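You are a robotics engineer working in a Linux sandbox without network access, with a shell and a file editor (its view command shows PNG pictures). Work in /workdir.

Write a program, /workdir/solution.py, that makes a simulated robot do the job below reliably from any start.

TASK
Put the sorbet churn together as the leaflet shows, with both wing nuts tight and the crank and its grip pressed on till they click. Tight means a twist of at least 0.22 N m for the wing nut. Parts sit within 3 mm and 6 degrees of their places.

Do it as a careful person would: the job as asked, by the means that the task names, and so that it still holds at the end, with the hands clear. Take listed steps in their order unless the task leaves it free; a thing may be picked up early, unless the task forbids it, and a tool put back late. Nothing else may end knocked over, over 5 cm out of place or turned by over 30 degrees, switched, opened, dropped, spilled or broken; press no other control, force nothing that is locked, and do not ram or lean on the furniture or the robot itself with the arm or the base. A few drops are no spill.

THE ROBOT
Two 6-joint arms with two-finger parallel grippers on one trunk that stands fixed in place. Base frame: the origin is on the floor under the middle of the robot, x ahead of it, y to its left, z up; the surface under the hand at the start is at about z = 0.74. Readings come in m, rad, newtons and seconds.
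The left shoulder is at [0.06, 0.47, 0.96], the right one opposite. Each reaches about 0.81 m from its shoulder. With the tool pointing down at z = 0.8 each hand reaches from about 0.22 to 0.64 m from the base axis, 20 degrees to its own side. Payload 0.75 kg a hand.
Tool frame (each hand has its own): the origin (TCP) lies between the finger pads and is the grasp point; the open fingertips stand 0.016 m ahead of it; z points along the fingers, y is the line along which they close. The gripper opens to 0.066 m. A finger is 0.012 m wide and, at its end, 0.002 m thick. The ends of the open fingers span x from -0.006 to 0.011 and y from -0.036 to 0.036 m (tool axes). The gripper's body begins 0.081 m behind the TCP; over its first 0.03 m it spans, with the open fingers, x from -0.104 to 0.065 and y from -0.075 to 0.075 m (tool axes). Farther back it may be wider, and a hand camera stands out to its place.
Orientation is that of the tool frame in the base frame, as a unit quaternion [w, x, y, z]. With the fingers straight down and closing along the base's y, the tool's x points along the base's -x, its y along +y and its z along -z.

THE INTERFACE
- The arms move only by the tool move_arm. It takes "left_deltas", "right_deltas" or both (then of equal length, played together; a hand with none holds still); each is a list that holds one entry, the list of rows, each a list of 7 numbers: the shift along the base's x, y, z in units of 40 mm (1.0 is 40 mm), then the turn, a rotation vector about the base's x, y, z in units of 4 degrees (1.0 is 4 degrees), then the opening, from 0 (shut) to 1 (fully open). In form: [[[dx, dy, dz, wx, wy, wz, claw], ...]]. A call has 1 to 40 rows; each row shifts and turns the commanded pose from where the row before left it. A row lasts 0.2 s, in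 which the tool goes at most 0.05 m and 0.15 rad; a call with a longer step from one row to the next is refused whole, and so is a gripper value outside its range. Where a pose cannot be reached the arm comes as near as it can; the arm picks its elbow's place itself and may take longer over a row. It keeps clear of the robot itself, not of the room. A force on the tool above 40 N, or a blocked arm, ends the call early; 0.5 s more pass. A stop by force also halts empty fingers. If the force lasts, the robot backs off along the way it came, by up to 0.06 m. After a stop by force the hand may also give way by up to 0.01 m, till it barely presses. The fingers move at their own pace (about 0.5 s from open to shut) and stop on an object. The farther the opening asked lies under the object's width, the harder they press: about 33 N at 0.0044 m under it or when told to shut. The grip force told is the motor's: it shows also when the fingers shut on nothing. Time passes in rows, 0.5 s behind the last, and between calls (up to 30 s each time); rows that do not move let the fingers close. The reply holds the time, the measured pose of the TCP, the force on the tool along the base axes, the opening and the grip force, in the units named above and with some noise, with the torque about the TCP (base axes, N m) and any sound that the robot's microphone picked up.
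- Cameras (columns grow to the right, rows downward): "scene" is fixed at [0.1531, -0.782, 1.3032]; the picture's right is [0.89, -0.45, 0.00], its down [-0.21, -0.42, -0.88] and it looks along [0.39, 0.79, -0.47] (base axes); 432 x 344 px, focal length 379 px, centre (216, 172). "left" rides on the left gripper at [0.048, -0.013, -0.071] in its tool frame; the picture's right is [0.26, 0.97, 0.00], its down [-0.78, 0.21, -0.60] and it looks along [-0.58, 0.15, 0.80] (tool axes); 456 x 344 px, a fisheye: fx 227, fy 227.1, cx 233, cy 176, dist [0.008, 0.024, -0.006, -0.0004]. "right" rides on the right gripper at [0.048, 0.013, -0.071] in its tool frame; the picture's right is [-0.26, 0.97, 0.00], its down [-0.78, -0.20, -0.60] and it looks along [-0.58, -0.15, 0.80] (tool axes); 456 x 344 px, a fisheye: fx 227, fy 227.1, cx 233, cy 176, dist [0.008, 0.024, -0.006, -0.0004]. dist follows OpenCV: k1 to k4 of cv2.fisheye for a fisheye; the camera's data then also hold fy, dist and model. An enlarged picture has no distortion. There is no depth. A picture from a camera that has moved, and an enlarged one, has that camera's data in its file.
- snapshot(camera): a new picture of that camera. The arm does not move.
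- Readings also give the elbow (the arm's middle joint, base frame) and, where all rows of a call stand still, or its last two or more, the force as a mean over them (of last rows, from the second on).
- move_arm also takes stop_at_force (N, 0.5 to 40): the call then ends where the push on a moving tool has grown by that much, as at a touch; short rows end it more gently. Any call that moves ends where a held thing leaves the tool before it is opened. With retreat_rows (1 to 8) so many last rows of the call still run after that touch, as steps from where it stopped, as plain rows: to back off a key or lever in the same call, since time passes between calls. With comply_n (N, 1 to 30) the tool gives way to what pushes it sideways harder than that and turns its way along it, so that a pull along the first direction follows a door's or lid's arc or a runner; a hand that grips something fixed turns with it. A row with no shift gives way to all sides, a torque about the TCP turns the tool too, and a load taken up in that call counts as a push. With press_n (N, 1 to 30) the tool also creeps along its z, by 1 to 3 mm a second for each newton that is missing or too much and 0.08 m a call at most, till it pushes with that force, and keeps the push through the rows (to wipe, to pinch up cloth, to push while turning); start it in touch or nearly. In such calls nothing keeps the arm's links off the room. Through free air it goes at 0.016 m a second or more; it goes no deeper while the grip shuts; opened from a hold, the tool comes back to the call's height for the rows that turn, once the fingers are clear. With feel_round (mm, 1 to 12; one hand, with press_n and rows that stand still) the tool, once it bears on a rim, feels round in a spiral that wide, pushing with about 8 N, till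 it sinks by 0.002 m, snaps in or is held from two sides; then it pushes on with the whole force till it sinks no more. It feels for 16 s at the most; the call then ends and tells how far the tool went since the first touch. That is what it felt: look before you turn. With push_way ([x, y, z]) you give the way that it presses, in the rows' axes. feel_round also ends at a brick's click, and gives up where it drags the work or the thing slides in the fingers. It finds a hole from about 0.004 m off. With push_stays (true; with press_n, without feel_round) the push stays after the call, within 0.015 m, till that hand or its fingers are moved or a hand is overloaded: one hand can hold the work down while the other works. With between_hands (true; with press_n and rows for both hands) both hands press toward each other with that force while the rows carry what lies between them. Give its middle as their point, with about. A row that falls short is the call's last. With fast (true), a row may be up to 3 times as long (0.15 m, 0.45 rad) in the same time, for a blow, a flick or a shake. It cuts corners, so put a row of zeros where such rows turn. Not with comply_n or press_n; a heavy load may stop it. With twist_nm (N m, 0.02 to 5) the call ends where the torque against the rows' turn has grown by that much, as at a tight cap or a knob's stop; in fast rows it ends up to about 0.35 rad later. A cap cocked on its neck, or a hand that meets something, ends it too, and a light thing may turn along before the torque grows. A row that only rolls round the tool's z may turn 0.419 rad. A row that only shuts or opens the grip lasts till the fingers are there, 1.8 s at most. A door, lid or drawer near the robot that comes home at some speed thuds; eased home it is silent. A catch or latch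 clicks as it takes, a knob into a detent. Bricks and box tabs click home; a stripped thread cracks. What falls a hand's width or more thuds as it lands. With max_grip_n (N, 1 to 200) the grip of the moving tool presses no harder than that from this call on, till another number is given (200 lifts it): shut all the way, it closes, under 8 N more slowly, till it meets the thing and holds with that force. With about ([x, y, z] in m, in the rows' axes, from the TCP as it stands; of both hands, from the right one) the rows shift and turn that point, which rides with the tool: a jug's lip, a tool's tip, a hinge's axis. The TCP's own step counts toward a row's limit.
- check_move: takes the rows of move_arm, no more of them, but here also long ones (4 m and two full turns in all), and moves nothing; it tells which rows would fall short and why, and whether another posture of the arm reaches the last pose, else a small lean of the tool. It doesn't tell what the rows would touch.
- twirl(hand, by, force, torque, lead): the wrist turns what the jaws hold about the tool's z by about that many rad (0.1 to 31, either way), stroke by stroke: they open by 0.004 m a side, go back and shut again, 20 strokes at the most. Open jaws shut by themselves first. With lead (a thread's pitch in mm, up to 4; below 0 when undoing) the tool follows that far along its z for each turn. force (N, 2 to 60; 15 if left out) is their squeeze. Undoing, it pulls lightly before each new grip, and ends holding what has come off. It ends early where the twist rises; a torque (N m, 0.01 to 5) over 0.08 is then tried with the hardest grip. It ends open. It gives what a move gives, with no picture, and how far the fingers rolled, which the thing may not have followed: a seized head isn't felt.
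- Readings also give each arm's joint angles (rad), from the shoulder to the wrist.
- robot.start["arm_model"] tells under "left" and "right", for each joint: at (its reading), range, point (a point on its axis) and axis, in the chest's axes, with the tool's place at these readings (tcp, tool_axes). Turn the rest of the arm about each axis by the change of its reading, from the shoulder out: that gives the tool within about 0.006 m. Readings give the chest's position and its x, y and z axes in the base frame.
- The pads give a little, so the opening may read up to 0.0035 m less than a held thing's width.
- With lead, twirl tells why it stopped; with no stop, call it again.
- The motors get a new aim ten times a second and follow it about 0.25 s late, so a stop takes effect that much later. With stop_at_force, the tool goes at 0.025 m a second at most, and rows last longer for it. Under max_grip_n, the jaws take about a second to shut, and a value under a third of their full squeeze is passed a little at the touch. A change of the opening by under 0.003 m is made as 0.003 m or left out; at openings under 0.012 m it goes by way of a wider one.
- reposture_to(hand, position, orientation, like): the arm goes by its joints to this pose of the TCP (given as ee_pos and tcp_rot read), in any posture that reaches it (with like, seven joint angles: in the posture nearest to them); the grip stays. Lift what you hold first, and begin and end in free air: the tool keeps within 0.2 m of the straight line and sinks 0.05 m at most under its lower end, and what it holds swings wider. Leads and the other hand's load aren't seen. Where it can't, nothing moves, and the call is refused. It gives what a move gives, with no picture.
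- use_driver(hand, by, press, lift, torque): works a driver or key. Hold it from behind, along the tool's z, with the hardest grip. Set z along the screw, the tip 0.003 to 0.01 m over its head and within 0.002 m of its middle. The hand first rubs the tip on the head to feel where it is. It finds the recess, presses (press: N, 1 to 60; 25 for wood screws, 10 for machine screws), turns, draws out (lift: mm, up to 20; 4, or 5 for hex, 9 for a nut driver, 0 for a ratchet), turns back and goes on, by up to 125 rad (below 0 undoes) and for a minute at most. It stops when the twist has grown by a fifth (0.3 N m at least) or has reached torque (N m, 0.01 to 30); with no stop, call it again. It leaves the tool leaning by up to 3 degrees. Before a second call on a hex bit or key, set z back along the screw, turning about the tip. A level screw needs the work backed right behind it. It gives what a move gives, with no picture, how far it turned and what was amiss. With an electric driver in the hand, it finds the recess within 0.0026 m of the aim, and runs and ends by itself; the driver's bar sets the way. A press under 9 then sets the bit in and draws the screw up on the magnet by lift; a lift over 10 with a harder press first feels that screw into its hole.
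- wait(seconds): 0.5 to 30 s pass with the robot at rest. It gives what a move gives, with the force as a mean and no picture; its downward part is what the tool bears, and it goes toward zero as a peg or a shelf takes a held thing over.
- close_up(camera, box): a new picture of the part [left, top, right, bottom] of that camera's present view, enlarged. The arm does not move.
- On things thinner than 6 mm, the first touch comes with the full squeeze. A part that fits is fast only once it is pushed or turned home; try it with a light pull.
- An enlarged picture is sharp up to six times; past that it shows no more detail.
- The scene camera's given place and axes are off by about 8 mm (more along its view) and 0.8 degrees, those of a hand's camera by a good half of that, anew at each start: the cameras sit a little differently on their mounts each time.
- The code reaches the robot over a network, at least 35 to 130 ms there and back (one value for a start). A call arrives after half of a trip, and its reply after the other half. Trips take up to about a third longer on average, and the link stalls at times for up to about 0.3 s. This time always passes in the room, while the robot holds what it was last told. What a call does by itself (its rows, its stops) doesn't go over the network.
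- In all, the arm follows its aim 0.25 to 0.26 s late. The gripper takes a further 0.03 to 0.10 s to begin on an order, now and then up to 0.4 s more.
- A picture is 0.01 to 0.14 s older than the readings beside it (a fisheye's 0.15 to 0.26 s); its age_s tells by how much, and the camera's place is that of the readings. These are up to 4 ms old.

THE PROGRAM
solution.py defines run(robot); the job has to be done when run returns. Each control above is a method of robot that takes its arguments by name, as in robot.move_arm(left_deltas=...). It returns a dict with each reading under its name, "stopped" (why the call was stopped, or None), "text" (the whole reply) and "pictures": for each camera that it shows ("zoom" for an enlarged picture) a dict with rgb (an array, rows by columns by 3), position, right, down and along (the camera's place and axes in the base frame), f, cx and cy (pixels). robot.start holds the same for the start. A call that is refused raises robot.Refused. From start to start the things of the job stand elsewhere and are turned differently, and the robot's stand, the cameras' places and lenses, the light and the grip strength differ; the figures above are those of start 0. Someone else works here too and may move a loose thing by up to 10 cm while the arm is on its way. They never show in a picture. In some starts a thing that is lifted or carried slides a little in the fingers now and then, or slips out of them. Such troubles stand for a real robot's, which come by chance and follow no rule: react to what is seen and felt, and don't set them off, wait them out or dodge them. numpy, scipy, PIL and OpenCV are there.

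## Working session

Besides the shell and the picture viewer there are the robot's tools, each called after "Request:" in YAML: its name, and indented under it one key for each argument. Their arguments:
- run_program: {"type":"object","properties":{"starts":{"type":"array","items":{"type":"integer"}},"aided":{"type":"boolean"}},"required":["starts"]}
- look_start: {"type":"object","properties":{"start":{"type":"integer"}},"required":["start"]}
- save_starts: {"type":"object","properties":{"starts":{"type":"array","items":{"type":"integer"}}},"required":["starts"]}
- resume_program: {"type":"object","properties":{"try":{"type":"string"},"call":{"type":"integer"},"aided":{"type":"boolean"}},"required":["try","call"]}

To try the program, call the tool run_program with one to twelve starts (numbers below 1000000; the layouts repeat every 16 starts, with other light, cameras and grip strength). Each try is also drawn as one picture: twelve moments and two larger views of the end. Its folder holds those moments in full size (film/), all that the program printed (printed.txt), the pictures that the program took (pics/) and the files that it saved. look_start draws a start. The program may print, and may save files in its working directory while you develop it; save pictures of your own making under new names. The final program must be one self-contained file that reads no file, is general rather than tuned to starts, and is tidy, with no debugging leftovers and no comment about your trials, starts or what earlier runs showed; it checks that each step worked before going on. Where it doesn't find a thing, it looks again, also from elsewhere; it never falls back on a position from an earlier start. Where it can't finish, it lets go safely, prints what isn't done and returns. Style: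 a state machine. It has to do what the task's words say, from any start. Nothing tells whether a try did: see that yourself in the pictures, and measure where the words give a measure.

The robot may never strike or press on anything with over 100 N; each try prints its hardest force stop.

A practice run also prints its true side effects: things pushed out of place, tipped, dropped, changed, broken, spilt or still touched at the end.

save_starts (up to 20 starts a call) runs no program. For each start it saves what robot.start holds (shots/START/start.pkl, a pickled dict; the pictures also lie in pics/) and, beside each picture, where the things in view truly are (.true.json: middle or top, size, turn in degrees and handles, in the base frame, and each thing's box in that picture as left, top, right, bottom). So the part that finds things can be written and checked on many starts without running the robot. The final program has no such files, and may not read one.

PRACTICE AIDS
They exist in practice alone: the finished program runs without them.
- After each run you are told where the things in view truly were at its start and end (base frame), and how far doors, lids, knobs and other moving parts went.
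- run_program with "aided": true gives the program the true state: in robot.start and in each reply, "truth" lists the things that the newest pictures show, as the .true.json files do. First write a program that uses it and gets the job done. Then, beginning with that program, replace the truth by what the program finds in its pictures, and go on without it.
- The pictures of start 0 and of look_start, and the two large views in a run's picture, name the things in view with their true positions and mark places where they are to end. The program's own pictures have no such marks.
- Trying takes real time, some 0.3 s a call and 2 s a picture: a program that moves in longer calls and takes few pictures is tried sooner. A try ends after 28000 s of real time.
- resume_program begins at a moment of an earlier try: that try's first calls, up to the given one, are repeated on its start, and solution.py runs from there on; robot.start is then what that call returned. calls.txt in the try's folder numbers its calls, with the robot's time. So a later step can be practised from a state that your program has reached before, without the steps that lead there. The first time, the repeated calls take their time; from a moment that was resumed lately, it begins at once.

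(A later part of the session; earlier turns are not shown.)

```bash
cd /workdir && cat src/e_plan.py && cat src/f_bench.py
```

```text
# ---------------------------------------------------------------------------------------------------- planning

HOVER, OPENING, REGRASP = .055, 16 * MM, 2.5


def lattice(xs, ys, zs, step):
    """Points on the faces of a box (mm)."""
    axes = [np.linspace(a, b, int((b - a) / step) + 2) for a, b in (xs, ys, zs)]
    points = np.array(list(itertools.product(*axes)))
    return points[((points == points.min(0)) | (points == points.max(0))).any(1)] * MM


def thinned(points, step):
    return points[np.unique(np.floor(points / step), axis=0, return_index=True)[1]]


def spread_out(points, count, first=0):
    """The numbers of some points that lie far from each other."""
    chosen = [first]
    while len(chosen) < min(count, len(points)):
        chosen.append(int(norm(points[:, None] - points[chosen]).min(1).argmax()))
    return chosen


FINGER_POINTS = np.r_[thinned(FINGER.points, .012), [(x * MM, y * MM, .016) for x in both(5.5) for y in (1, 3)]]
BODY_POINTS = np.concatenate([lattice(both(22), both(75), (-105, -78), 22), lattice((38, 65), both(24), (-90, -64), 25),
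                              lattice((-104, -40), both(28), (-150, -84), 30), lattice(both(40), both(36), (-235, -120), 38)])
FOREARM_POINTS = lattice(both(30), both(30), (60, 280), 60)


def hand_points(gap):
    side = FINGER_POINTS + (0, gap / 2, 0)
    return np.concatenate([side, side * (1, -1, 1), BODY_POINTS])


class Part:
    """A part and where it is: loose on the table, or fitted in the churn."""

    def __init__(self, name, pose=None):
        self.name, self.kind, self.shape = name, KINDS[name], SHAPES[name]
        self.fitted, self.failed = False, []
        self.put(pose)

    def put(self, pose):
        self.pose = pose
        if pose is not None:
            self.skin = np.r_[self.shape.from_above(pose, 3 * MM)[0], move(pose, self.shape.points)]

    @property
    def middle(self):
        return move(self.pose, self.shape.middle)


class Room:
    """The heights of what stands on the table, and balls round the other arm: what a hand has to keep clear of."""
    STEP, LOW, CELLS = 4 * MM, np.array([-.2, -1.]), (320, 500)
    MARGINS = ((1, 2 * MM), (2, 8 * MM), (4, 22 * MM))
    PLACES = LOW + STEP * (np.moveaxis(np.indices(CELLS), 0, -1) + .5)

    def __init__(self, ground, skins=(), arms=()):
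        self.heights, self.arms = ground.copy(), arms
        for skin in skins:
            np.maximum.at(self.heights.reshape(-1), self.cell(skin), skin[:, 2])
        self.grown = np.array([cv2.dilate(self.heights, cv2.getStructuringElement(cv2.MORPH_ELLIPSE, (2 * n + 1,) * 2))
                               + over for n, over in self.MARGINS]).reshape(len(self.MARGINS), -1)

    @classmethod
    def cell(cls, points):
        i, j = (np.clip(((points[..., k] - cls.LOW[k]) / cls.STEP).astype(int), 0, cls.CELLS[k] - 1) for k in range(2))
        return i * cls.CELLS[1] + j

    def over(self, points, margin):
        return points[..., 2] - self.grown[margin, self.cell(points)]

    def clear(self, hand, q, points, margin):
        """Whether the arm, with points that ride on its tool, is clear at each of the joint angles."""
        upper, fore, tool = links(hand, q)
        margin = np.broadcast_to(margin, len(q))[:, None]
        clear = np.ones(len(q), bool)
        for some in (points[::7], points):
            for k in np.array_split(np.flatnonzero(clear), len(q) // 1000 + 1):
                clear[k] = self.over(move(tool[k], some), margin[k]).min(1) > -2 * MM
        k = np.flatnonzero(clear)
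        arm, own = move(fore[k], FOREARM_POINTS), move(tool[k], points[::5])
        clear[k] = self.over(arm, 2).min(1) > 0
        for height in (.1, .17, .24):
            clear[k] &= norm(own - move(upper[k], (0, 0, height))[:, None]).min(1) > .065
        for other in self.arms:
            for centre, radius in self.balls(other) if other.hand != hand else ():
                clear[k] &= norm(np.concatenate([own, arm[:, ::3]], 1) - centre).min(1) > radius + .025
        return clear

    @staticmethod
    def balls(arm):
        _, fore, tool = links(arm.hand, arm.q)
        return [(move(link, np.array(point) * MM), radius * MM) for link, point, radius in (
            (tool, (0, 0, -25), 55), (tool, (0, 0, -95), 85), (tool, (-70, 0, -115), 55), (tool, (0, 0, -190), 65),
            (fore, (0, 0, 220), 55), (fore, (0, 0, 140), 55), (fore, (0, 0, 60), 55), (fore, (0, 0, 0), 65))]

    def cost(self, hand, tools, gap, rise, spare=.03):
        """How awkward each tool pose is to come to from behind and from `rise` over it; infinite if it is not."""
        q, high, behind = (inverse(hand, poses) for poses in (tools, raised(tools, rise), backed(tools, min(rise, HOVER))))
        k = np.flatnonzero(within(np.array([q, high, behind]), spare).all(0)
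                           & (np.maximum(abs(q - high), abs(q - behind)).max(1) < 1.2))
        k = k[self.clear(hand, q[k], hand_points(gap), 0)]
        k = k[self.clear(hand, behind[k], hand_points(gap), 1)]
        cost = np.full(len(q), np.inf)
        q, least = q[k], np.min([q[k], high[k], behind[k]], 0)
        cost[k] = ((slant(-tools[k, :3, 2]) / .6) ** 2 + 12 * np.maximum(1.05 - least[:, 2], 0) ** 2
                   + 8 * np.maximum(.6 - least[:, 4], 0) ** 2 + 20 * np.maximum(q[:, 1] - 1.1, 0)
                   + .1 * q[:, 3] ** 2 + .03 * q[:, 5] ** 2 + 2. * ~self.clear(hand, q, hand_points(gap + 8 * MM), 0))
        return cost

    def route(self, hand, start, goal, points, rng):
        """Joint angles from start to goal that keep clear, by way of raised postures if need be; or None."""
        ends = forward(hand, np.array([start, goal]))

        def leg(a, b):
            return np.linspace(a, b, int(abs(b - a).max() / .025) + 2)

        def free(a, b):
            q = leg(a, b)
            corners = move(forward(hand, q), points[::40])
            away = np.min([norm(corners - move(end, points[::40])).max(1) for end in ends], 0)
            q, away = q[away > .012], away[away > .012]
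            return not len(q) or self.clear(hand, q, points, np.digitize(away, (.035, .08))).all()

        def vias(q):
            lifts = np.outer(np.arange(0, 1, .12), (0, -1, .2, 0, .6, 0))
            ups = inverse(hand, raised(forward(hand, q), np.arange(.04, .25, .04)))
            loose = np.abs(rng.normal(0, .6, (25, 1))) * lifts[5] + rng.normal(0, .2, (25, 6))
            tried = np.clip(np.r_[q + lifts, ups[within(ups)], q + loose], np.minimum(Q_LOW, q), np.maximum(Q_HIGH, q))
            return [via for via in tried if free(q, via)]

        if free(start, goal):
            return leg(start, goal)
        ways = sorted(((start, a, b, goal) for a, b in itertools.product(vias(start), vias(goal))),
                      key=lambda way: norm(np.diff(way, axis=0) * (1, 1, .8, .4, .5, .2)).sum())
        for way in ways[:400]:
            if free(way[1], way[2]):
                return np.concatenate([leg(a, b) for a, b in zip(way, way[1:])])
        return None

    def vantages(self, arm, target, distance, direction, cone, rng, count=4000):
        """Joint angles from which the camera sees the target over its fingers, and how far each strays from the wish."""
        towards = unit(direction + cone * rng.normal(0, .6, (count, 3)))
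        length = distance * np.exp(rng.normal(0, .15, count))
        sight = turn('x', .07 * SIDE[arm.hand]) @ turn('y', -.3)
        tools = (frame(p=target + towards * length[:, None]) @ turn('z', heading(towards)) @ turn('y', slant(towards)) @ DOWN
                 @ turn('z', rng.uniform(-np.pi, np.pi, count)) @ inv(sight) @ shift(*-arm.calibration.mount[:3, 3]))
        q = inverse(arm.hand, tools)
        ray = target + towards[:, None] * np.arange(.03, distance * .7, .008)[:, None]
        k = np.flatnonzero(within(q, .1) & (abs(q[:, 3]) < 1.5) & (q[:, 4] > .3))
        k = k[self.clear(arm.hand, q[k], hand_points(OPEN), 2)]
        if len(k) < 10 and cone < 1:
            return self.vantages(arm, target, 1.1 * distance, direction, 1.5 * cone, rng)
        if not len(k):
            raise Trouble(f'the {arm.hand} camera has no place to look from')
        blocked = (ray[k, :, 2] < self.heights.flat[self.cell(ray[k])]).any(1)
        return q[k], (norm(towards[k] - unit(direction)) / cone) ** 2 + (np.log(length[k] / distance) / .25) ** 2 + 6 * blocked


Move = collections.namedtuple('Move', 'cost part hand grasp width pose is_goal')


def grasp_costs(room, kind, poses, rise, wanted=True):
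    """For each pose of a part, each hand and each grasp: the least cost over the part's like turns, and that turn."""
    costs = np.full((len(poses), len(HANDS), len(kind.grasps), len(kind.alike)), np.inf)
    wanted = np.broadcast_to(wanted, costs.shape[1:3])
    for (h, hand), width in itertools.product(enumerate(HANDS), np.unique(kind.widths)):
        g = np.flatnonzero(wanted[h] & (kind.widths == width))
        for k in np.array_split(np.arange(len(poses)), len(poses) * len(g) * len(kind.alike) // 20000 + 1):
            tools = poses[k, None, None] @ kind.alike @ kind.grasps[g, None]
            level = (abs(tools[..., 2, 1]) < .25) & (tools[..., 2, 2] < -.3)
            cost = np.full(level.shape, np.inf)
            cost[level] = room.cost(hand, tools[level], width + OPENING, rise)
            costs[k[:, None], h, g] = cost
    return costs.min(-1), costs.argmin(-1)


def cheapest_move(part, lift, goals, rise, stops, rooms, must_stop):
    """The first of the moves that bring a part to one of its goals, by way of stops on the table if need be.

    The rooms are those round the part, the stops and the goals.
    """
    kind, (room, stop_room, goal_room) = part.kind, rooms
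    take, take_turn = (a[0] for a in grasp_costs(room, kind, part.pose[None], lift))
    for hand, tool in part.failed:
        near = norm(offset(tool, part.pose @ kind.alike[take_turn] @ kind.grasps) * (30, 30, 30, 2, 2, 2)) < 1
        take[HANDS.index(hand)] += 2 * near[HANDS.index(hand)]
    ends, turns = grasp_costs(goal_room, kind, goals, rise, kind.fitting)
    if kind.swings:
        ends[:] = ends.min(-1, keepdims=True)
    direct, poses, first = ends.min(0), goals, ends + (np.inf if must_stop else 0)
    if (take + first).min() > 1.5 * REGRASP and np.isfinite(take).any() and not kind.swings:
        places, waste = stops()
        for wanted in (np.isfinite(take) | np.isfinite(direct), True):
            via, via_turns = grasp_costs(stop_room, kind, places, HOVER, wanted)
            onward = direct
            for _ in range(3):
                stopping = via + (REGRASP + waste + (via + onward).min((1, 2)))[:, None, None]
                onward = np.minimum(direct, stopping.min(0, initial=np.inf))
            if (take + stopping).min(initial=np.inf) < 4 * REGRASP:
                break
        poses, first, turns = np.r_[goals, places], np.r_[first, stopping], np.r_[turns, via_turns]
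    total = take + first
    p, h, g = np.unravel_index(total.argmin(), total.shape)
    start_turn = kind.alike[take_turn[h, g]]
    return Move(total.min(), part, HANDS[h], start_turn @ kind.grasps[g], kind.widths[g],
                poses[p] @ kind.alike[turns[p, h, g]] @ inv(start_turn), p < len(goals))


# ------------------------------------------------------------------------------------------------------- bench

ON_TABLE = (8, 8, .7, .2, .2, 10)
LEAST_QUALITY = {'tub': .3, 'can': .36, 'pack': .28, 'dasher': .32, 'lid': .38, 'bridge': .38, 'bush': .36, 'nut': .38,
                 'crank': .3, 'grip': .32}
POSTS = np.array(list(itertools.product((-120, -111, -102, 102, 111, 120), range(-12, 13, 4), [166]))) * MM
WHOLE_TABLE = (.1, -.72), (.92, .62)
OVERVIEW = {'right': ((.3, -.05), (.3, -.25), (.3, -.47), (.5, -.45), (.68, -.52), (.68, -.33), (.5, -.25), (.64, -.15)),
            'left': ((.33, .12), (.55, .2), (.55, .42), (.33, .38))}


class Lost(Trouble):
    """A part is not where it was."""

    def __init__(self, part):
        super().__init__(f'the {part.name} is not where it was')
        self.part = part


class Bench:
    """The arms, the table and the parts on it, with the skills of moving about and finding things."""

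    def __init__(self, robot):
        self.rng = np.random.default_rng(0)
        self.arms = {hand: Arm(robot, hand) for hand in HANDS}
        self.parts = [Part(name) for name in ('tub', 'pack', 'pack', 'pack', 'pack', 'can', 'lid', 'bridge', 'dasher',
                                              'crank', 'grip', 'bush', 'nut', 'nut')]
        self.tub = self.parts[0]
        self.bare, self.front, self.surveyed = None, .18, False
        self.ground = self.with_robot(TABLE + np.where(Room.PLACES[..., 0] > .6, .27, .21))

    @staticmethod
    def with_robot(heights):
        places = Room.PLACES
        heights = np.where((places[..., 0] < .1) & (abs(places[..., 1]) < .25), 1.6, heights)
        for shoulder in SHOULDER.values():
            heights = np.where(norm(places - shoulder[:2]) < .09, shoulder[2] + .03, heights)
        return np.float32(heights)

    def named(self, name):
        return [part for part in self.parts if part.name == name]

    def standing(self, *but):
        """The parts whose place is known and that are in no hand."""
        held = [arm.load.part for arm in self.arms.values() if arm.load]
        return [part for part in self.parts if part.pose is not None and part not in (*but, *held)]

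    def inside(self, part):
        """Whether a part stands in or on the tub."""
        return norm((part.pose - self.tub.pose)[:2, 3]) < .135 and part.skin[:, 2].min() > TABLE + .012

    def others(self, *but):
        """The (shape, pose) of all that may hide something."""
        return [(part.shape, part.pose) for part in self.standing(*but)] + [
            (arm.load.part.shape, arm.tool @ arm.load.pose) for arm in self.arms.values()
            if arm.load and arm.load.part not in but]

    def built(self, *but):
        """The tub and the parts that are fitted in it, and their shape as a whole."""
        parts, back = [part for part in self.standing(*but) if part.fitted or part is self.tub], inv(self.tub.pose)
        return parts, Shape([(colour, *(piece.moved(back @ part.pose) for piece in pieces))
                             for part in parts for colour, *pieces in part.shape.solids], 1.5 * MM)

    def room(self, *but, arms=False):
        return Room(self.ground, [part.skin for part in self.standing(*but)], list(self.arms.values()) if arms else ())

    # ---- moving

    def travel(self, arm, q, may_ask=True):
        """Goes to joint angles by a clear way; if there is none, the other arm is asked to make room."""
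        points = hand_points(arm.gap)
        if arm.load:
            points = np.r_[points, move(arm.load.pose, thinned(arm.load.part.shape.points, .01))]
        path = self.room(arms=True).route(arm.hand, arm.q, q, points, self.rng)
        if path is None and may_ask:
            self.park(self.other(arm))
            return self.travel(arm, q, False)
        if path is None:
            raise Trouble(f'the {arm.hand} arm has no clear way')
        arm.follow(path, .15 if arm.load else .19)
        arm.is_free()

    def park(self, arm):
        """Takes an arm up and out of the other's way."""
        q = inverse(arm.hand, shift(.2, -.68 * SIDE[arm.hand], 1.14) @ turn('z', -SIDE[arm.hand]) @ DOWN)
        if abs(arm.q - q)[:3].max() > .1:
            self.travel(arm, q, False)

    def other(self, arm):
        return self.arms[HANDS[1 - HANDS.index(arm.hand)]]

    def use(self, hand, point=None):
        """An arm, with the other out of its way: parked, unless it is far from the point where this one works."""
        other = self.other(self.arms[hand])
        if point is None or norm((other.tool[:3, 3] - point)[:2]) < .3 or SIDE[hand] * (point[1] - other.tool[1, 3]) > 0:
            self.park(other)
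        return self.arms[hand]

    def nearest(self, point):
        return self.use('left' if point[1] > .06 else 'right')

    def aim(self, arm, target, distance, direction=None, cone=.35):
        """Brings a camera to look at the target, by default from as nearly over it as the arm likes."""
        inward = (SHOULDER[arm.hand] - target) * (1, 1, 0)
        direction = UP + unit(inward) * max(norm(inward) - .5, 0) / .3 if direction is None else direction
        q, stray = self.room(arms=True).vantages(arm, target, distance, direction, cone, self.rng)
        self.travel(arm, q[(stray + .5 * norm((q - arm.q) * (1, 1, 1, 1, 1, .7))).argmin()])

    # ---- calibrating and finding

    def calibrate(self):
        """Finds the tub, and learns each arm's errors from views of it."""
        sightings, pictures = {arm.calibration: [] for arm in self.arms.values()}, []
        for part in self.parts:
            part.put(None)
        for calibration in sightings:
            calibration.set(np.zeros(12))
        for hand in HANDS:
            arm = self.use(hand)
            inward = np.array([-.45, -.4 * SIDE[hand], 1])
            for y in (0, -.15, .15, -.3, .3):
                if self.tub.pose is None:
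                    self.aim(arm, np.array([.52, y, TABLE + .1]), .42, inward)
                    self.sight_tub(arm, sightings)
            if self.tub.pose is None:
                raise Trouble('the tub is not to be seen')
            q, stray = self.room(arms=True).vantages(arm, self.tub.middle, .32, inward, .8, self.rng)
            q = q[stray < max(1.5, np.quantile(stray, .3))]
            q = q[spread_out(q * (1, 1, 1, 1, 1, .6), 7, norm(q - arm.q).argmin())]
            for posture in sorted(q, key=lambda posture: posture[5] * np.sign(-arm.q[5] + 1e-9)):
                self.travel(arm, posture)
                self.sight_tub(arm, sightings)
            if len(sightings[arm.calibration]) < 4:
                raise Trouble(f'the {hand} arm could not be calibrated')
            pictures += [(arm, picture) for picture in self.overview(arm)]
        for arm, picture in pictures:
            arm.repose(picture, *picture.taken).slack = doubt(picture.pose, (.7, .7, .7, .1, .1, .1))
        return [picture for _, picture in pictures]

    def spot_tub(self, shape, picture, spread):
        """The tub's rough pose in a picture, or None. Much of it looks alike at any turn, but not its green posts."""
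        def rough(guess):
            return Fit(shape, guess, doubt(guess, spread), [picture], coarse=6 * MM, fine=MM)

        known = [] if self.tub.pose is None else [flat(self.tub.pose)]
        low, high = known[0][:2, 3] + np.array([[-.22], [.22]]) if known else ((.25, -.4), (.85, .4))
        found = Chart([picture], low, high).find(shape, np.eye(4), np.arange(0, np.pi, 7.5 * DEG), 1)
        fits = [rough(guess) for guess in known + [pose for _, pose in found]]
        if not fits:
            return None
        poses = max(fits, key=lambda fit: fit.quality).pose @ turn('z', np.arange(0, np.pi, 2 * DEG))
        green = sum(np.roll(picture.has('green', move(poses, POSTS)).mean(1), k) for k in (-1, 0, 1)) / 3
        poses = rough(poses[green.argmax()]).pose @ self.tub.kind.alike
        return max(poses, key=lambda pose: sum(pose[:3, 0] @ old[:3, 0] for old in known)) if green.max() > .3 else None

    def sight_tub(self, arm, sightings):
        tub, picture, wide = self.tub, arm.look(), (10, 10, 10, 3, 3, 5)
        pose = self.spot_tub(tub.shape, picture, wide)
        if pose is None or tub.pose is not None and pose[:3, 0] @ tub.pose[:3, 0] < .9:
            return
        fit = Fit(tub.shape, pose, doubt(pose, wide), [picture, arm.look(move(pose, tub.shape.points))], coarse=1.5 * MM)
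        if fit.quality > LEAST_QUALITY['tub'] + .08:
            axes = np.kron(np.eye(2), picture.pose[:3, :3])
            spread = axes.T @ (fit.covariance + doubt(fit.pose, (.5, .5, .5, .1, .1, .1), picture.pose)) @ axes
            sightings[arm.calibration].append(
                (arm.read, inv(picture.pose) @ fit.pose, np.linalg.cholesky(np.linalg.inv(spread)).T))
            tub.put(calibrate(sightings, flat(fit.pose if tub.pose is None else tub.pose)))

    def overview(self, arm):
        pictures = []
        for place in OVERVIEW[arm.hand]:
            self.aim(arm, np.array([*place, TABLE]), .36)
            pictures.append(arm.look())
        return pictures

    def survey(self, pictures):
        """Maps the table, finds all parts on it, and takes whatever else stands there for an obstacle."""
        chart = Chart(pictures, *WHOLE_TABLE)
        cells = ((Room.PLACES - chart.low) / chart.STEP)[..., ::-1]
        bare = cv2.remap(np.uint8(chart.bare()), np.float32(cells), None, cv2.INTER_NEAREST)
        bare = cv2.morphologyEx(bare, cv2.MORPH_OPEN, np.ones((3, 3)))
        x, y = np.moveaxis(Room.PLACES, -1, 0)
        self.bare = bare > 0
        self.hunt(chart, usual=True)
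        self.search()
        footprints = np.concatenate([part.skin for part in self.standing()])
        self.front = chart.front(footprints[:, 0].min())
        self.bare &= x > self.front
        i, j = np.unravel_index(Room.cell(footprints), Room.CELLS)
        among = cv2.fillConvexPoly(np.zeros(Room.CELLS, np.uint8), cv2.convexHull(np.int32(np.c_[j, i])), 1) > 0
        unknown = np.uint8(~self.bare & ~among & (x > self.front) & (y < footprints[:, 1].max() + .1))
        for operation, size in ((cv2.MORPH_OPEN, 3), (cv2.MORPH_CLOSE, 11), (cv2.MORPH_OPEN, 10)):
            unknown = cv2.morphologyEx(unknown, operation, np.ones((size, size))) * ~among
        depth = cv2.distanceTransform(unknown, cv2.DIST_L2, 3) * Room.STEP
        self.bare = (self.bare | among) & (y < footprints[:, 1].max() + .02)
        self.ground = self.with_robot(TABLE - 2 * MM + unknown * np.minimum(.02 + 1.6 * depth, .27))
        self.surveyed = True

    def missing(self):
        return [part for part in self.parts if part.pose is None]

    def search(self, near=None):
        """Looks for the missing parts: round a place first, then over the whole table, each time from elsewhere."""
        for whole in (False, False, True, True)[2 * (near is None):]:
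            if not self.missing():
                return
            if whole:
                pictures = [picture for hand in HANDS for picture in self.overview(self.use(hand))]
            else:
                arm, pictures = self.nearest(near), []
                for _ in range(3):
                    self.aim(arm, near + (*self.rng.uniform(-.08, .08, 2), 0), .34)
                    pictures.append(arm.look())
            chart = Chart(pictures, *(WHOLE_TABLE if whole else (near[:2] - .26, near[:2] + .26)))
            for usual in (True, False):
                self.hunt(chart, usual)
        if self.missing():
            raise Trouble(f'the {self.missing()[0].name} is not to be found')

    def hunt(self, chart, usual):
        """Looks in a chart for the missing parts, resting in their usual ways or in others."""
        cells = Room.cell(chart.places())
        from_table = cv2.distanceTransform(np.uint8(~self.bare), cv2.DIST_L2, 3).flat[cells] * Room.STEP
        for kind in dict.fromkeys(part.kind for part in self.missing()):
            wanted = [part for part in self.missing() if part.kind is kind]
            rests = kind.usual if usual else kind.rests[len(kind.usual):]
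            taken = Room(np.zeros(Room.CELLS, np.float32), [part.skin for part in self.standing()]).grown[0][cells] > TABLE
            allowed = ~taken & (from_table < kind.shape.radius) & (chart.places()[..., 0] > self.front)
            found = sorted((candidate for rest in rests
                            for candidate in chart.find(kind.shape, rest, kind.yaws(rest), len(wanted) + 3, allowed)),
                           key=lambda candidate: -candidate[0])
            tried = []
            for place in (move(pose, kind.shape.middle) for _, pose in found):
                if wanted and len(tried) < len(wanted) + 4 and all(norm(place - other) > .025 for other in tried):
                    tried.append(place)
                    fit = self.confirm(kind, place, chart.pictures)
                    known = [part.middle for part in self.standing() if part.kind is kind]
                    if fit and all(norm(move(fit.pose, kind.shape.middle) - other) > .018 for other in known):
                        wanted.pop().put(fit.pose)

    def confirm(self, kind, place, pictures):
        """The fit of a part near a place, if it is there: a small part is looked at from close by."""
        size = kind.shape.radius
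        if size < .058:
            arm = self.nearest(place)
            self.aim(arm, place, .27)
            pictures = [arm.look(place + lattice(*[both(size / MM)] * 2, both(10), 30))]
        else:
            pictures = sorted((p for p in pictures if p.shows(place[None])[0]), key=lambda p: slant(p.eye - place))[:4]
        chart, fits = Chart(pictures, place[:2] - size - .04, place[:2] + size + .04), []
        near = norm(chart.places() - place[:2]) < .03
        for k, rest in enumerate(kind.rests):
            for _, pose in chart.find(kind.shape, rest, kind.yaws(rest), 1, near):
                spot = frame(p=(pose @ inv(rest))[:3, 3])
                for guess in (pose, spot @ turn('z', np.pi) @ inv(spot) @ pose)[:1 + (abs(rest[2, 2]) < .9)]:
                    fit = Fit(kind.shape, guess, doubt(guess, ON_TABLE), pictures, self.others())
                    fits.append((fit.quality * (1 if k < len(kind.usual) else .8), fit))
        quality, fit = max(fits, key=lambda pair: pair[0], default=(0, None))
        return fit if quality > LEAST_QUALITY[kind.name] else None
```

```bash
cd /workdir && cat src/b_shapes.py && cat src/a_geometry.py
```

```text
# ------------------------------------------------------------------------------------------------------ shapes

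COLOURS = ('blue', 'green', 'red', 'yellow', 'wood', 'pale', 'metal', 'dark')
SHARP = np.zeros((2, 3))


class Convex:
    """A convex piece: half-spaces, cut by a round wall about the z of its frame if it has a radius."""

    def __init__(self, planes, radius=None, pose=np.eye(4)):
        self.planes, self.radius, self.pose = np.array(planes, float), radius, pose
        self.lines, self.circles = [], []

    def moved(self, M):
        piece = Convex(self.planes, self.radius, M @ self.pose)
        piece.lines, piece.circles = self.lines, self.circles
        return piece

    def span(self, eye, points, grow, widen):
        """Where the rays from eye to the points enter and leave the piece, as fractions of their length."""
        R, p = self.pose[:3, :3], self.pose[:3, 3]
        o, d = (eye - p) @ R, (points - eye) @ R
        rate = d @ self.planes[:, :3].T
        rate[rate == 0] = 1e-12
        t = (grow - self.planes[:, 3] - o @ self.planes[:, :3].T) / rate
        a, b = np.where(rate < 0, t, -9.).max(1), np.where(rate > 0, t, 9.).min(1)
        if self.radius:
            o, d = o[..., :2], d[:, :2] + 1e-9
            A, B = (d * d).sum(1), (d * o).sum(1)
            disc = B * B - A * ((o * o).sum(-1) - (self.radius + widen) ** 2)
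            root = np.sqrt(np.maximum(disc, 0))
            a, b = np.maximum(a, (-B - root) / A), np.where(disc > 0, np.minimum(b, (root - B) / A), -9.)
        return a, b


def hull(corners, pose=np.eye(4)):
    """The convex piece with these corners (mm). A blunt edge carries its faces' normals: it shows only in outline."""
    corners = np.array(corners, float) * MM
    faces = ConvexHull(corners)
    piece = Convex(np.unique(faces.equations.round(7), axis=0), None, pose)
    for i, triangle in enumerate(faces.simplices):
        for k, j in enumerate(faces.neighbors[i]):
            normals = faces.equations[[i, j], :3]
            if i < j and normals[0] @ normals[1] < .999:
                piece.lines.append((*corners[np.delete(triangle, k)], normals * (normals[0] @ normals[1] > .64)))
    return piece


def box(xs, ys, zs, pose=np.eye(4)):
    return hull(list(itertools.product(xs, ys, zs)), pose)


def rod(radius, bottom, top, x=0., rims=(True, True)):
    """An upright cylinder (mm); rims tells which of its two rims show as edges."""
    piece = Convex([(0, 0, -1, bottom * MM), (0, 0, 1, -top * MM)], radius * MM, shift(x * MM))
    piece.circles = [z * MM for z, shows in zip((bottom, top), rims) if shows]
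    return piece


def bore(radius, bottom, top, x=0.):
    """A hole of which only the upper rim shows."""
    return rod(radius, bottom, top, x, (False, True))


def ring(radius, z, angles):
    return [(radius * np.cos(a * DEG), radius * np.sin(a * DEG), z) for a in angles]


class Shape:
    """Solids, each (colour, body, holes...), with points along their edges."""

    def __init__(self, solids, step=MM):
        self.solids, self.walls, runs, faces = solids, [], [], []

        def spread(length):
            n = max(2, int(length / step))
            return (np.arange(n) + .5) / n

        for colour, body, *holes in solids:
            for piece in (body, *holes):
                own = [(a + np.outer(.04 + .92 * spread(norm(b - a)), b - a), unit(b - a), normals)
                       for a, b, normals in piece.lines]
                for z in piece.circles:
                    a = 2 * np.pi * spread(2 * np.pi * piece.radius)
                    own.append((np.c_[piece.radius * np.cos(a), piece.radius * np.sin(a), z + 0 * a],
                                np.c_[-np.sin(a), np.cos(a), 0 * a], SHARP))
                for p, d, normals in own:
                    faces += [normals @ piece.pose[:3, :3].T] * len(p)
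                    runs.append((move(piece.pose, p), np.broadcast_to(d, p.shape) @ piece.pose[:3, :3].T,
                                 np.full(len(p), COLOURS.index(colour)), np.full(len(p), len(runs))))
            if body.radius:
                bottom, top = body.planes[0, 3], -body.planes[1, 3]
                self.walls.append((body, bottom + (top - bottom) * spread(top - bottom), COLOURS.index(colour)))
        self.fixed = [np.concatenate(column) for column in zip(*runs)]
        self.points, self.faces = self.fixed[0], np.array(faces)
        self.middle = (self.points.min(0) + self.points.max(0)) / 2
        self.radius = norm(self.points - self.middle).max() + 2 * MM

    def edges(self, eye):
        """Edge points, directions, colours and edge numbers as seen from eye, with the outlines of round walls."""
        shown = (self.faces * (eye - self.points)[:, None]).sum(-1).prod(-1) <= 0
        runs = [[column[shown] for column in self.fixed]]
        for body, z, colour in self.walls:
            o = move(inv(body.pose), eye)
            half = np.arccos(min(1., body.radius / (norm(o[:2]) + 1e-9)))
            for a in heading(o) + np.array(both(half)) if half > .2 else ():
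                points = move(body.pose @ turn('z', a), np.c_[body.radius + 0 * z, 0 * z, z])
                runs.append((points, np.tile(body.pose[:3, 2], (len(z), 1)), np.full(len(z), colour),
                             np.full(len(z), self.fixed[3][-1] + len(runs))))
        return [np.concatenate(column) for column in zip(*runs)]

    def strike(self, eye, points, grow=-.15 * MM):
        """How far along each ray from eye to a point the shape begins (1: it does not), and its colour there."""
        first, colours = np.ones(len(points)), np.full(len(points), -1)
        eye = np.broadcast_to(eye, points.shape)
        d = points - eye
        t = np.clip((d * (self.middle - eye)).sum(1) / (d * d).sum(1), 0, 1)
        near = np.flatnonzero(norm(eye + t[:, None] * d - self.middle) < self.radius + max(grow, 0))
        eye, points = eye[near], points[near]
        for colour, body, *holes in self.solids if len(near) else ():
            a, b = body.span(eye, points, grow, grow)
            a = np.maximum(a, 0)
            for hole in holes:
                into, out = hole.span(eye, points, abs(grow) + 1e-6, 1e-6 - grow)
                a = np.where((into <= a) & (out > a), out, a)
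            hit = (a < b) & (a < first[near])
            first[near[hit]], colours[near[hit]] = a[hit], COLOURS.index(colour)
        return first, colours

    def hides(self, pose, eye, points, grow=-.15 * MM):
        """Which of the points the shape hides from the eye when it stands at pose."""
        back = inv(pose)
        return self.strike(move(back, eye), move(back, points), grow)[0] < 1

    def from_above(self, pose, step):
        """The points where upright rays on a grid meet the shape, and its colours there."""
        points = move(pose, self.points)
        low, high = points.min(0) - MM, points.max(0) + MM
        x, y = np.meshgrid(*[np.arange(low[k] + .6 * step, high[k], step) for k in range(2)])
        top, bottom = (np.c_[x.ravel(), y.ravel(), np.full(x.size, z)] for z in (high[2], low[2]))
        t, colours = self.strike(move(inv(pose), top), move(inv(pose), bottom), 0)
        return (top + t[:, None] * (bottom - top))[t < 1], colours[t < 1]


def tub_shape():
    inside = rod(85.5, 18, 140, rims=(False, False))
    return Shape([('wood', rod(96.3, 0, 140), bore(85.5, 18, 140)),
                  ('wood', rod(97.4, 18.5, 36), inside), ('wood', rod(97.4, 105, 122), inside)]
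                 + [('green', box((k * 97.6, k * 125.1), both(12.8), (100, 170))) for k in both(1)]
                 + [('metal', bore(3.7, 170, 198, k * STUD / MM)) for k in both(1)]
                 + [('wood', box((54.5, 85.5), both(2.9), (18, 120), turn('z', k * np.pi / 2))) for k in range(4)], 2 * MM)


def pack_shape():
    facets = np.linspace(-36.1, 36.1, 9)
    body = hull([p for z in (0, 114.5) for p in ring(81.9, z, facets) + ring(55.3, z, both(36.1))], shift(-CAP))
    body.lines = [(a, b, normals) for a, b, normals in body.lines if min(a[0], b[0]) > .05 or a[1] * b[1] > 0]
    hollow = rod(55.3, 0, 114.5, -CAP / MM, (False, False))
    for z in (0, 114.5):
        arc = np.array(ring(55.3, z, facets)) * MM
        body.lines += [(a, b, SHARP) for a, b in zip(arc, arc[1:])]
    return Shape([('blue', body, hollow), ('pale', rod(10.1, 114.5, 148.2))])


def nut_shape():
    wing = ((6.8, 3.8), (20.5, 9), (20.5, 22), (6.8, 17.3))
    return Shape([('metal', rod(10, 0, 16.2), bore(4.2, 0, 16.2))]
                 + [('metal', hull([(k * x, y, z) for y in both(2.7) for x, z in wing])) for k in both(1)])


def grip_shape():
    levels = [ring(r, z, np.arange(22.5, 360, 45)) for r, z in ((12.2, 0), (12.2, 28), (14.5, 41), (13.4, 50), (6.8, 55))]
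    stem, head = hull(sum(levels[:2], [])), hull(sum(levels[1:], []))
    for piece in (stem, head):
        piece.lines = [line for line in piece.lines if not np.allclose((line[0][2], line[1][2]), 28 * MM)]
    return Shape([('wood', stem, rod(4.2, 0, 28, rims=(True, False))), ('wood', head)])


def dasher_shape():
    return Shape([('metal', rod(4.5, 0, 8)), ('metal', rod(6.85, 8, 181)), ('metal', box(both(4.2), both(4.2), (181, 197.5)))]
                 + [('pale', box((k * 29.5, k * 39.5), both(6), (12.5, 106))) for k in both(1)]
                 + [('pale', box(both(29.5), both(3.5), (z - 5.7, z + 5.7))) for z in (21, 60, 99)])


STUD, CAP, PIN, NECK = .112, .068, .072, .168
SHAPES = {
    'tub': tub_shape(), 'pack': pack_shape(), 'nut': nut_shape(), 'grip': grip_shape(), 'dasher': dasher_shape(),
    'can': Shape([('metal', rod(45, 0, 128), bore(42.2, 4, 128)), ('metal', bore(9.2, 4, 14), bore(6, 4, 14))]),
    'lid': Shape([('metal', rod(41, 0, 8, rims=(True, False)), rod(7.4, 0, 30, rims=(True, False))),
                  ('metal', rod(47, 8, 12), rod(7.4, 0, 30, rims=(False, False))),
                  ('metal', rod(15, 12, 30), bore(7.4, 0, 30))]),
    'bridge': Shape([('green', box(both(128), both(18), (0, 12)), rod(11, 0, 12),
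                      *[rod(4.5, 0, 12, k * STUD / MM) for k in both(1)])]
                    + [('green', box((k * 34.5, k * 77.5), both(2.8), (12, 17.5))) for k in both(1)]),
    'bush': Shape([('yellow', rod(10, 0, 10, rims=(True, False)), rod(7.3, 0, 22, rims=(True, False))),
                   ('yellow', rod(16, 10, 22), bore(7.3, 0, 22))]),
    'crank': Shape([('red', box(both(12.8), both(12.8), (0, 16.5)), box(both(5), both(5), (0, 16.5))),
                    ('red', box((12.8, 81.5), both(7.8), (0, 8.3))), ('metal', rod(3.85, 8.3, 35, PIN / MM))]),
}


def finger_shape():
    tip, neck, base, root = ([(x, y, z) for x in xs for y in ys] for xs, ys, z in (
        ((-5.2, 6), (1, 3.2), 17), ((-20, 21), (6.5, 22), -38), ((-28, 33), (8, 25), -53), ((-24, 26), (8, 25), -80)))
    return Shape([('dark', hull(tip + neck)), ('dark', hull(neck + base + root))], 7 * MM)


FINGER, OPEN = finger_shape(), .066
BODY = Shape([('dark', box(both(22), both(75), (-105, -78))), ('dark', box((38, 65), both(24), (-90, -64))),
              ('dark', box((-104, 40), both(32), (-235, -84)))], 20 * MM)


def fingers(tool, gap):
    """The two fingers of a tool as (shape, pose)."""
    return [(FINGER, tool @ np.diag([1., k, 1, 1]) @ shift(y=gap / 2)) for k in both(1)]


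# ------------------------------------------------------------------------------------------------------- parts

def lying(shape, down):
    """The pose of a shape that rests, over the origin, on the face of its hull that is nearest to facing down."""
    normals = ConvexHull(shape.points).equations[:, :3]
    normal = normals[(normals @ unit(np.array(down, float))).argmax()]
    pose = frame(Rotation.align_vectors([-UP], [normal])[0].as_matrix())
    points = move(pose, shape.points)
    return shift(*-(points.min(0) + points.max(0))[:2] / 2, -points[:, 2].min()) @ pose


def pinches(point, width, azimuths, leans, reach=6):
    """Grasps as (tool in the part's frame, width) that close level on a point (mm), from above or leaning.

    The point lies `reach` mm ahead of the TCP. At azimuth 0 the fingers close along the part's y.
    """
    return [(frame(p=np.array(point) * MM) @ turn('z', a * DEG) @ turn('y', -lean * DEG) @ DOWN @ shift(z=-reach * MM),
             width * MM) for a in azimuths for lean in leans]


class Kind:
    """What parts of one sort share: shape, turns about z that leave it alike, ways to rest and grasps.

    Rough grasps serve only to move it over the table. A part that swings is left to hang upright in the fingers.
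    """

    def __init__(self, name, symmetry, usual, other, grasps, rough=(), swings=False):
        self.name, self.shape, self.swings = name, SHAPES[name], swings
        self.alike = turn('z', np.arange(symmetry) * 2 * np.pi / symmetry)
        self.rests = [lying(self.shape, down) for down in usual + other]
        self.usual = self.rests[:len(usual)]
        self.grasps, self.widths = (np.array(column) for column in zip(*grasps, *rough))
        self.fitting = np.arange(len(self.grasps)) < len(grasps)

    def yaws(self, rest):
        """The turns on the table under which a resting part looks different."""
        period = 360 / len(self.alike) if abs(rest[2, 2]) > .99 else 360
        return np.arange(0, period, min(15, .3 / self.shape.radius) if period > 15 else 15) * DEG


FOOT, HEAD, LEANS = (0, 0, -1), (0, 0, 1), range(-35, 51, 5)
KINDS = {kind.name: kind for kind in (
    Kind('tub', 2, [FOOT], [], [(turn('z', a * DEG) @ grasp, width) for a in (-55, -40, -25, -11, 11, 25, 40, 55)
                                for grasp, width in pinches((0, 91, 130), 11, (0, 180), range(-30, 51, 10), 8)]),
    Kind('can', 24, [FOOT], [(1, 0, 0), HEAD], pinches((0, 43.6, 116), 3, (0, 180), LEANS)),
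    Kind('pack', 1, [FOOT], [(1, 0, 0), (-1, 0, 0)], pinches((0, 0, 138), 20.5, range(0, 360, 15), range(-40, 51, 10), 11)),
    Kind('dasher', 2, [(0, 1, 0)], [], pinches((0, 0, NECK / MM), 13, (90,), range(-130, 131, 5), 13.5), swings=True),
    Kind('lid', 24, [FOOT], [HEAD], pinches((0, 0, 22), 30, (0,), LEANS, 9)),
    Kind('bridge', 2, [FOOT], [HEAD, (0, 1, 0)],
         [g for x in (0, -12) for g in pinches((x, 0, 7), 36, (0,), LEANS[:-2], 12)]),
    Kind('bush', 24, [FOOT], [HEAD, (1, 0, -.5)], pinches((0, 0, 17), 32, (0,), LEANS, 12)),
    Kind('nut', 2, [FOOT], [(.4, 1, -.1), HEAD], pinches((0, 0, 11), 20, (0,), (0,), 10),
         pinches((0, 0, 10), 20, (0, -20, 20), LEANS, 10) + pinches((0, 0, 15), 41, (90,), LEANS, 10)),
    Kind('crank', 1, [FOOT, (0, 1, 0), (0, -1, 0)], [HEAD], pinches((0, 0, 8), 26, (0, 180), LEANS, 11),
         pinches((PIN / MM, 0, 25), 8, (90, 270), range(-135, 136, 5), 10)
         + [(shift(z=8.2 * MM) @ turn('x', a * np.pi / 2) @ turn('z', b) @ grasp, width) for a in both(1) for b in (0, np.pi)
            for grasp, width in pinches((0, 0, 0), 16.5, (0,), LEANS, 9)]),
    Kind('grip', 8, [(1, 0, -.05)], [FOOT], pinches((0, 0, 24), 22.5, (0,), range(-90, 91, 5), 9),
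         [(shift(z=27.5 * MM) @ turn('x', np.pi / 2) @ turn('z', a) @ grasp, width) for a in (0, np.pi)
          for grasp, width in pinches((0, 0, 0), 55, (0,), range(-20, 25, 5), 11)]))}
"""Puts the sorbet churn together.

The hand cameras first calibrate the arms on the tub and find the parts. The tub is drawn to where the right hand
can stand upright over both studs. Then each part is picked up, measured in the fingers, lined up by sight, set in
its place and checked. `Job` at the end of the file is the state machine; lengths are metres unless marked mm.
"""
import collections
import itertools

import cv2
import numpy as np
from scipy.linalg import block_diag
from scipy.optimize import least_squares
from scipy.spatial import ConvexHull
from scipy.spatial.transform import Rotation

cv2.setNumThreads(1)
MM, DEG = 1e-3, np.pi / 180
TABLE = .74
UP = np.array([0., 0., 1.])
HANDS = ('right', 'left')


class Trouble(Exception):
    """A step that did not work as it should."""


# ---------------------------------------------------------------------------------------------------- geometry

def norm(v):
    return np.linalg.norm(v, axis=-1)


def unit(v):
    return v / (norm(v)[..., None] + 1e-12)


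def wrap(angle, period=2 * np.pi):
    return (angle + period / 2) % period - period / 2


def both(size):
    return -size, size


def frame(R=np.eye(3), p=(0, 0, 0)):
    R, p = np.asarray(R, float), np.asarray(p, float)
    M = np.zeros(np.broadcast_shapes(R.shape[:-2], p.shape[:-1]) + (4, 4))
    M[..., :3, :3], M[..., :3, 3], M[..., 3, 3] = R, p, 1
    return M


def shift(x=0., y=0., z=0.):
    return frame(p=np.stack(np.broadcast_arrays(x, y, z), -1))


def turn(axis, angle):
    """Frames turned about the x, y or z axis."""
    i, j = {'x': (1, 2), 'y': (2, 0), 'z': (0, 1)}[axis]
    M = np.tile(np.eye(4), np.shape(angle) + (1, 1))
    M[..., i, i] = M[..., j, j] = np.cos(angle)
    M[..., j, i], M[..., i, j] = np.sin(angle), -np.sin(angle)
    return M


def inv(M):
    R = np.swapaxes(M[..., :3, :3], -1, -2)
    return frame(R, -(R @ M[..., :3, 3:])[..., 0])


def move(M, points):
    """The points carried by each of the frames."""
    points = np.asarray(points, float)
    offset = M[..., :3, 3] if points.ndim == 1 else M[..., None, :3, 3]
    return points @ np.swapaxes(M[..., :3, :3], -1, -2) + offset


def nudged(M, step):
    """M shifted by step[:3] and turned about its own origin by step[3:], both in the outer frame's axes."""
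    return frame(Rotation.from_rotvec(step[3:]).as_matrix() @ M[:3, :3], M[:3, 3] + step[:3])


def offset(A, B):
    """The step that nudges A into B."""
    R, way = B[..., :3, :3] @ np.swapaxes(A[..., :3, :3], -1, -2), B[..., :3, 3] - A[..., :3, 3]
    return np.concatenate([way, Rotation.from_matrix(R.reshape(-1, 3, 3)).as_rotvec().reshape(way.shape)], -1)


def raised(M, height):
    return shift(z=height) @ M


def backed(tool, length):
    return tool @ shift(z=-length)


def flat(M):
    """The pose that stands upright on the table under M."""
    return shift(*M[:2, 3], TABLE) @ turn('z', heading(M[:, 0]))


def heading(v):
    return np.arctan2(v[..., 1], v[..., 0])


def slant(v):
    """The angle between a direction and straight up."""
    return np.arccos(np.clip(unit(v)[..., 2], -1, 1))


# -------------------------------------------------------------------------------------------------- kinematics

SHOULDER = {'left': np.array([.06, .47, .96]), 'right': np.array([.06, -.47, .96])}
SIDE = {'left': -1, 'right': 1}
ELBOW, FOREARM, WRIST = (.05955, .3), .3, .1998
Q_LOW = np.array([-2.9, -1.7, .55, -2.4, .08, -2.95])
Q_HIGH = np.array([2.9, 1.21, 2.95, 2.4, 2.05, 2.95])
DOWN = turn('y', np.pi)


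def links(hand, q):
    """The frames of the upper arm, the forearm and the tool for joint angles q."""
    q, s = np.moveaxis(q, -1, 0), SIDE[hand]
    upper = frame(p=SHOULDER[hand]) @ turn('z', s * q[0]) @ turn('y', q[1])
    fore = upper @ shift(ELBOW[0], 0, ELBOW[1]) @ turn('y', q[2])
    wrist = fore @ shift(z=FOREARM) @ turn('z', s * q[3]) @ turn('y', q[4])
    return upper, fore, wrist @ turn('z', s * q[5]) @ shift(z=WRIST)


def forward(hand, q):
    return links(hand, q)[2]


def inverse(hand, M):
    """Joint angles for tool poses; a pose out of reach gives a stretched elbow, which `within` rejects."""
    w = M[..., :3, 3] - WRIST * M[..., :3, 2] - SHOULDER[hand]
    upper, bend = np.hypot(*ELBOW), np.arctan2(*ELBOW)
    e = np.arccos(np.clip((norm(w) ** 2 - upper ** 2 - FOREARM ** 2) / (2 * upper * FOREARM), -1, 1))
    lift = slant(w) - np.arctan2(FOREARM * np.sin(e), upper + FOREARM * np.cos(e))
    W = turn('y', -lift - e) @ turn('z', -heading(w)) @ M
    s = SIDE[hand]
    return np.stack([s * heading(w), lift - bend, e + bend, s * heading(W[..., 2]), slant(W[..., :3, 2]),
                     s * np.arctan2(W[..., 2, 1], -W[..., 2, 0])], -1)


def within(q, spare=0.):
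    return np.all((q > Q_LOW + spare) & (q < Q_HIGH - spare), -1)
```

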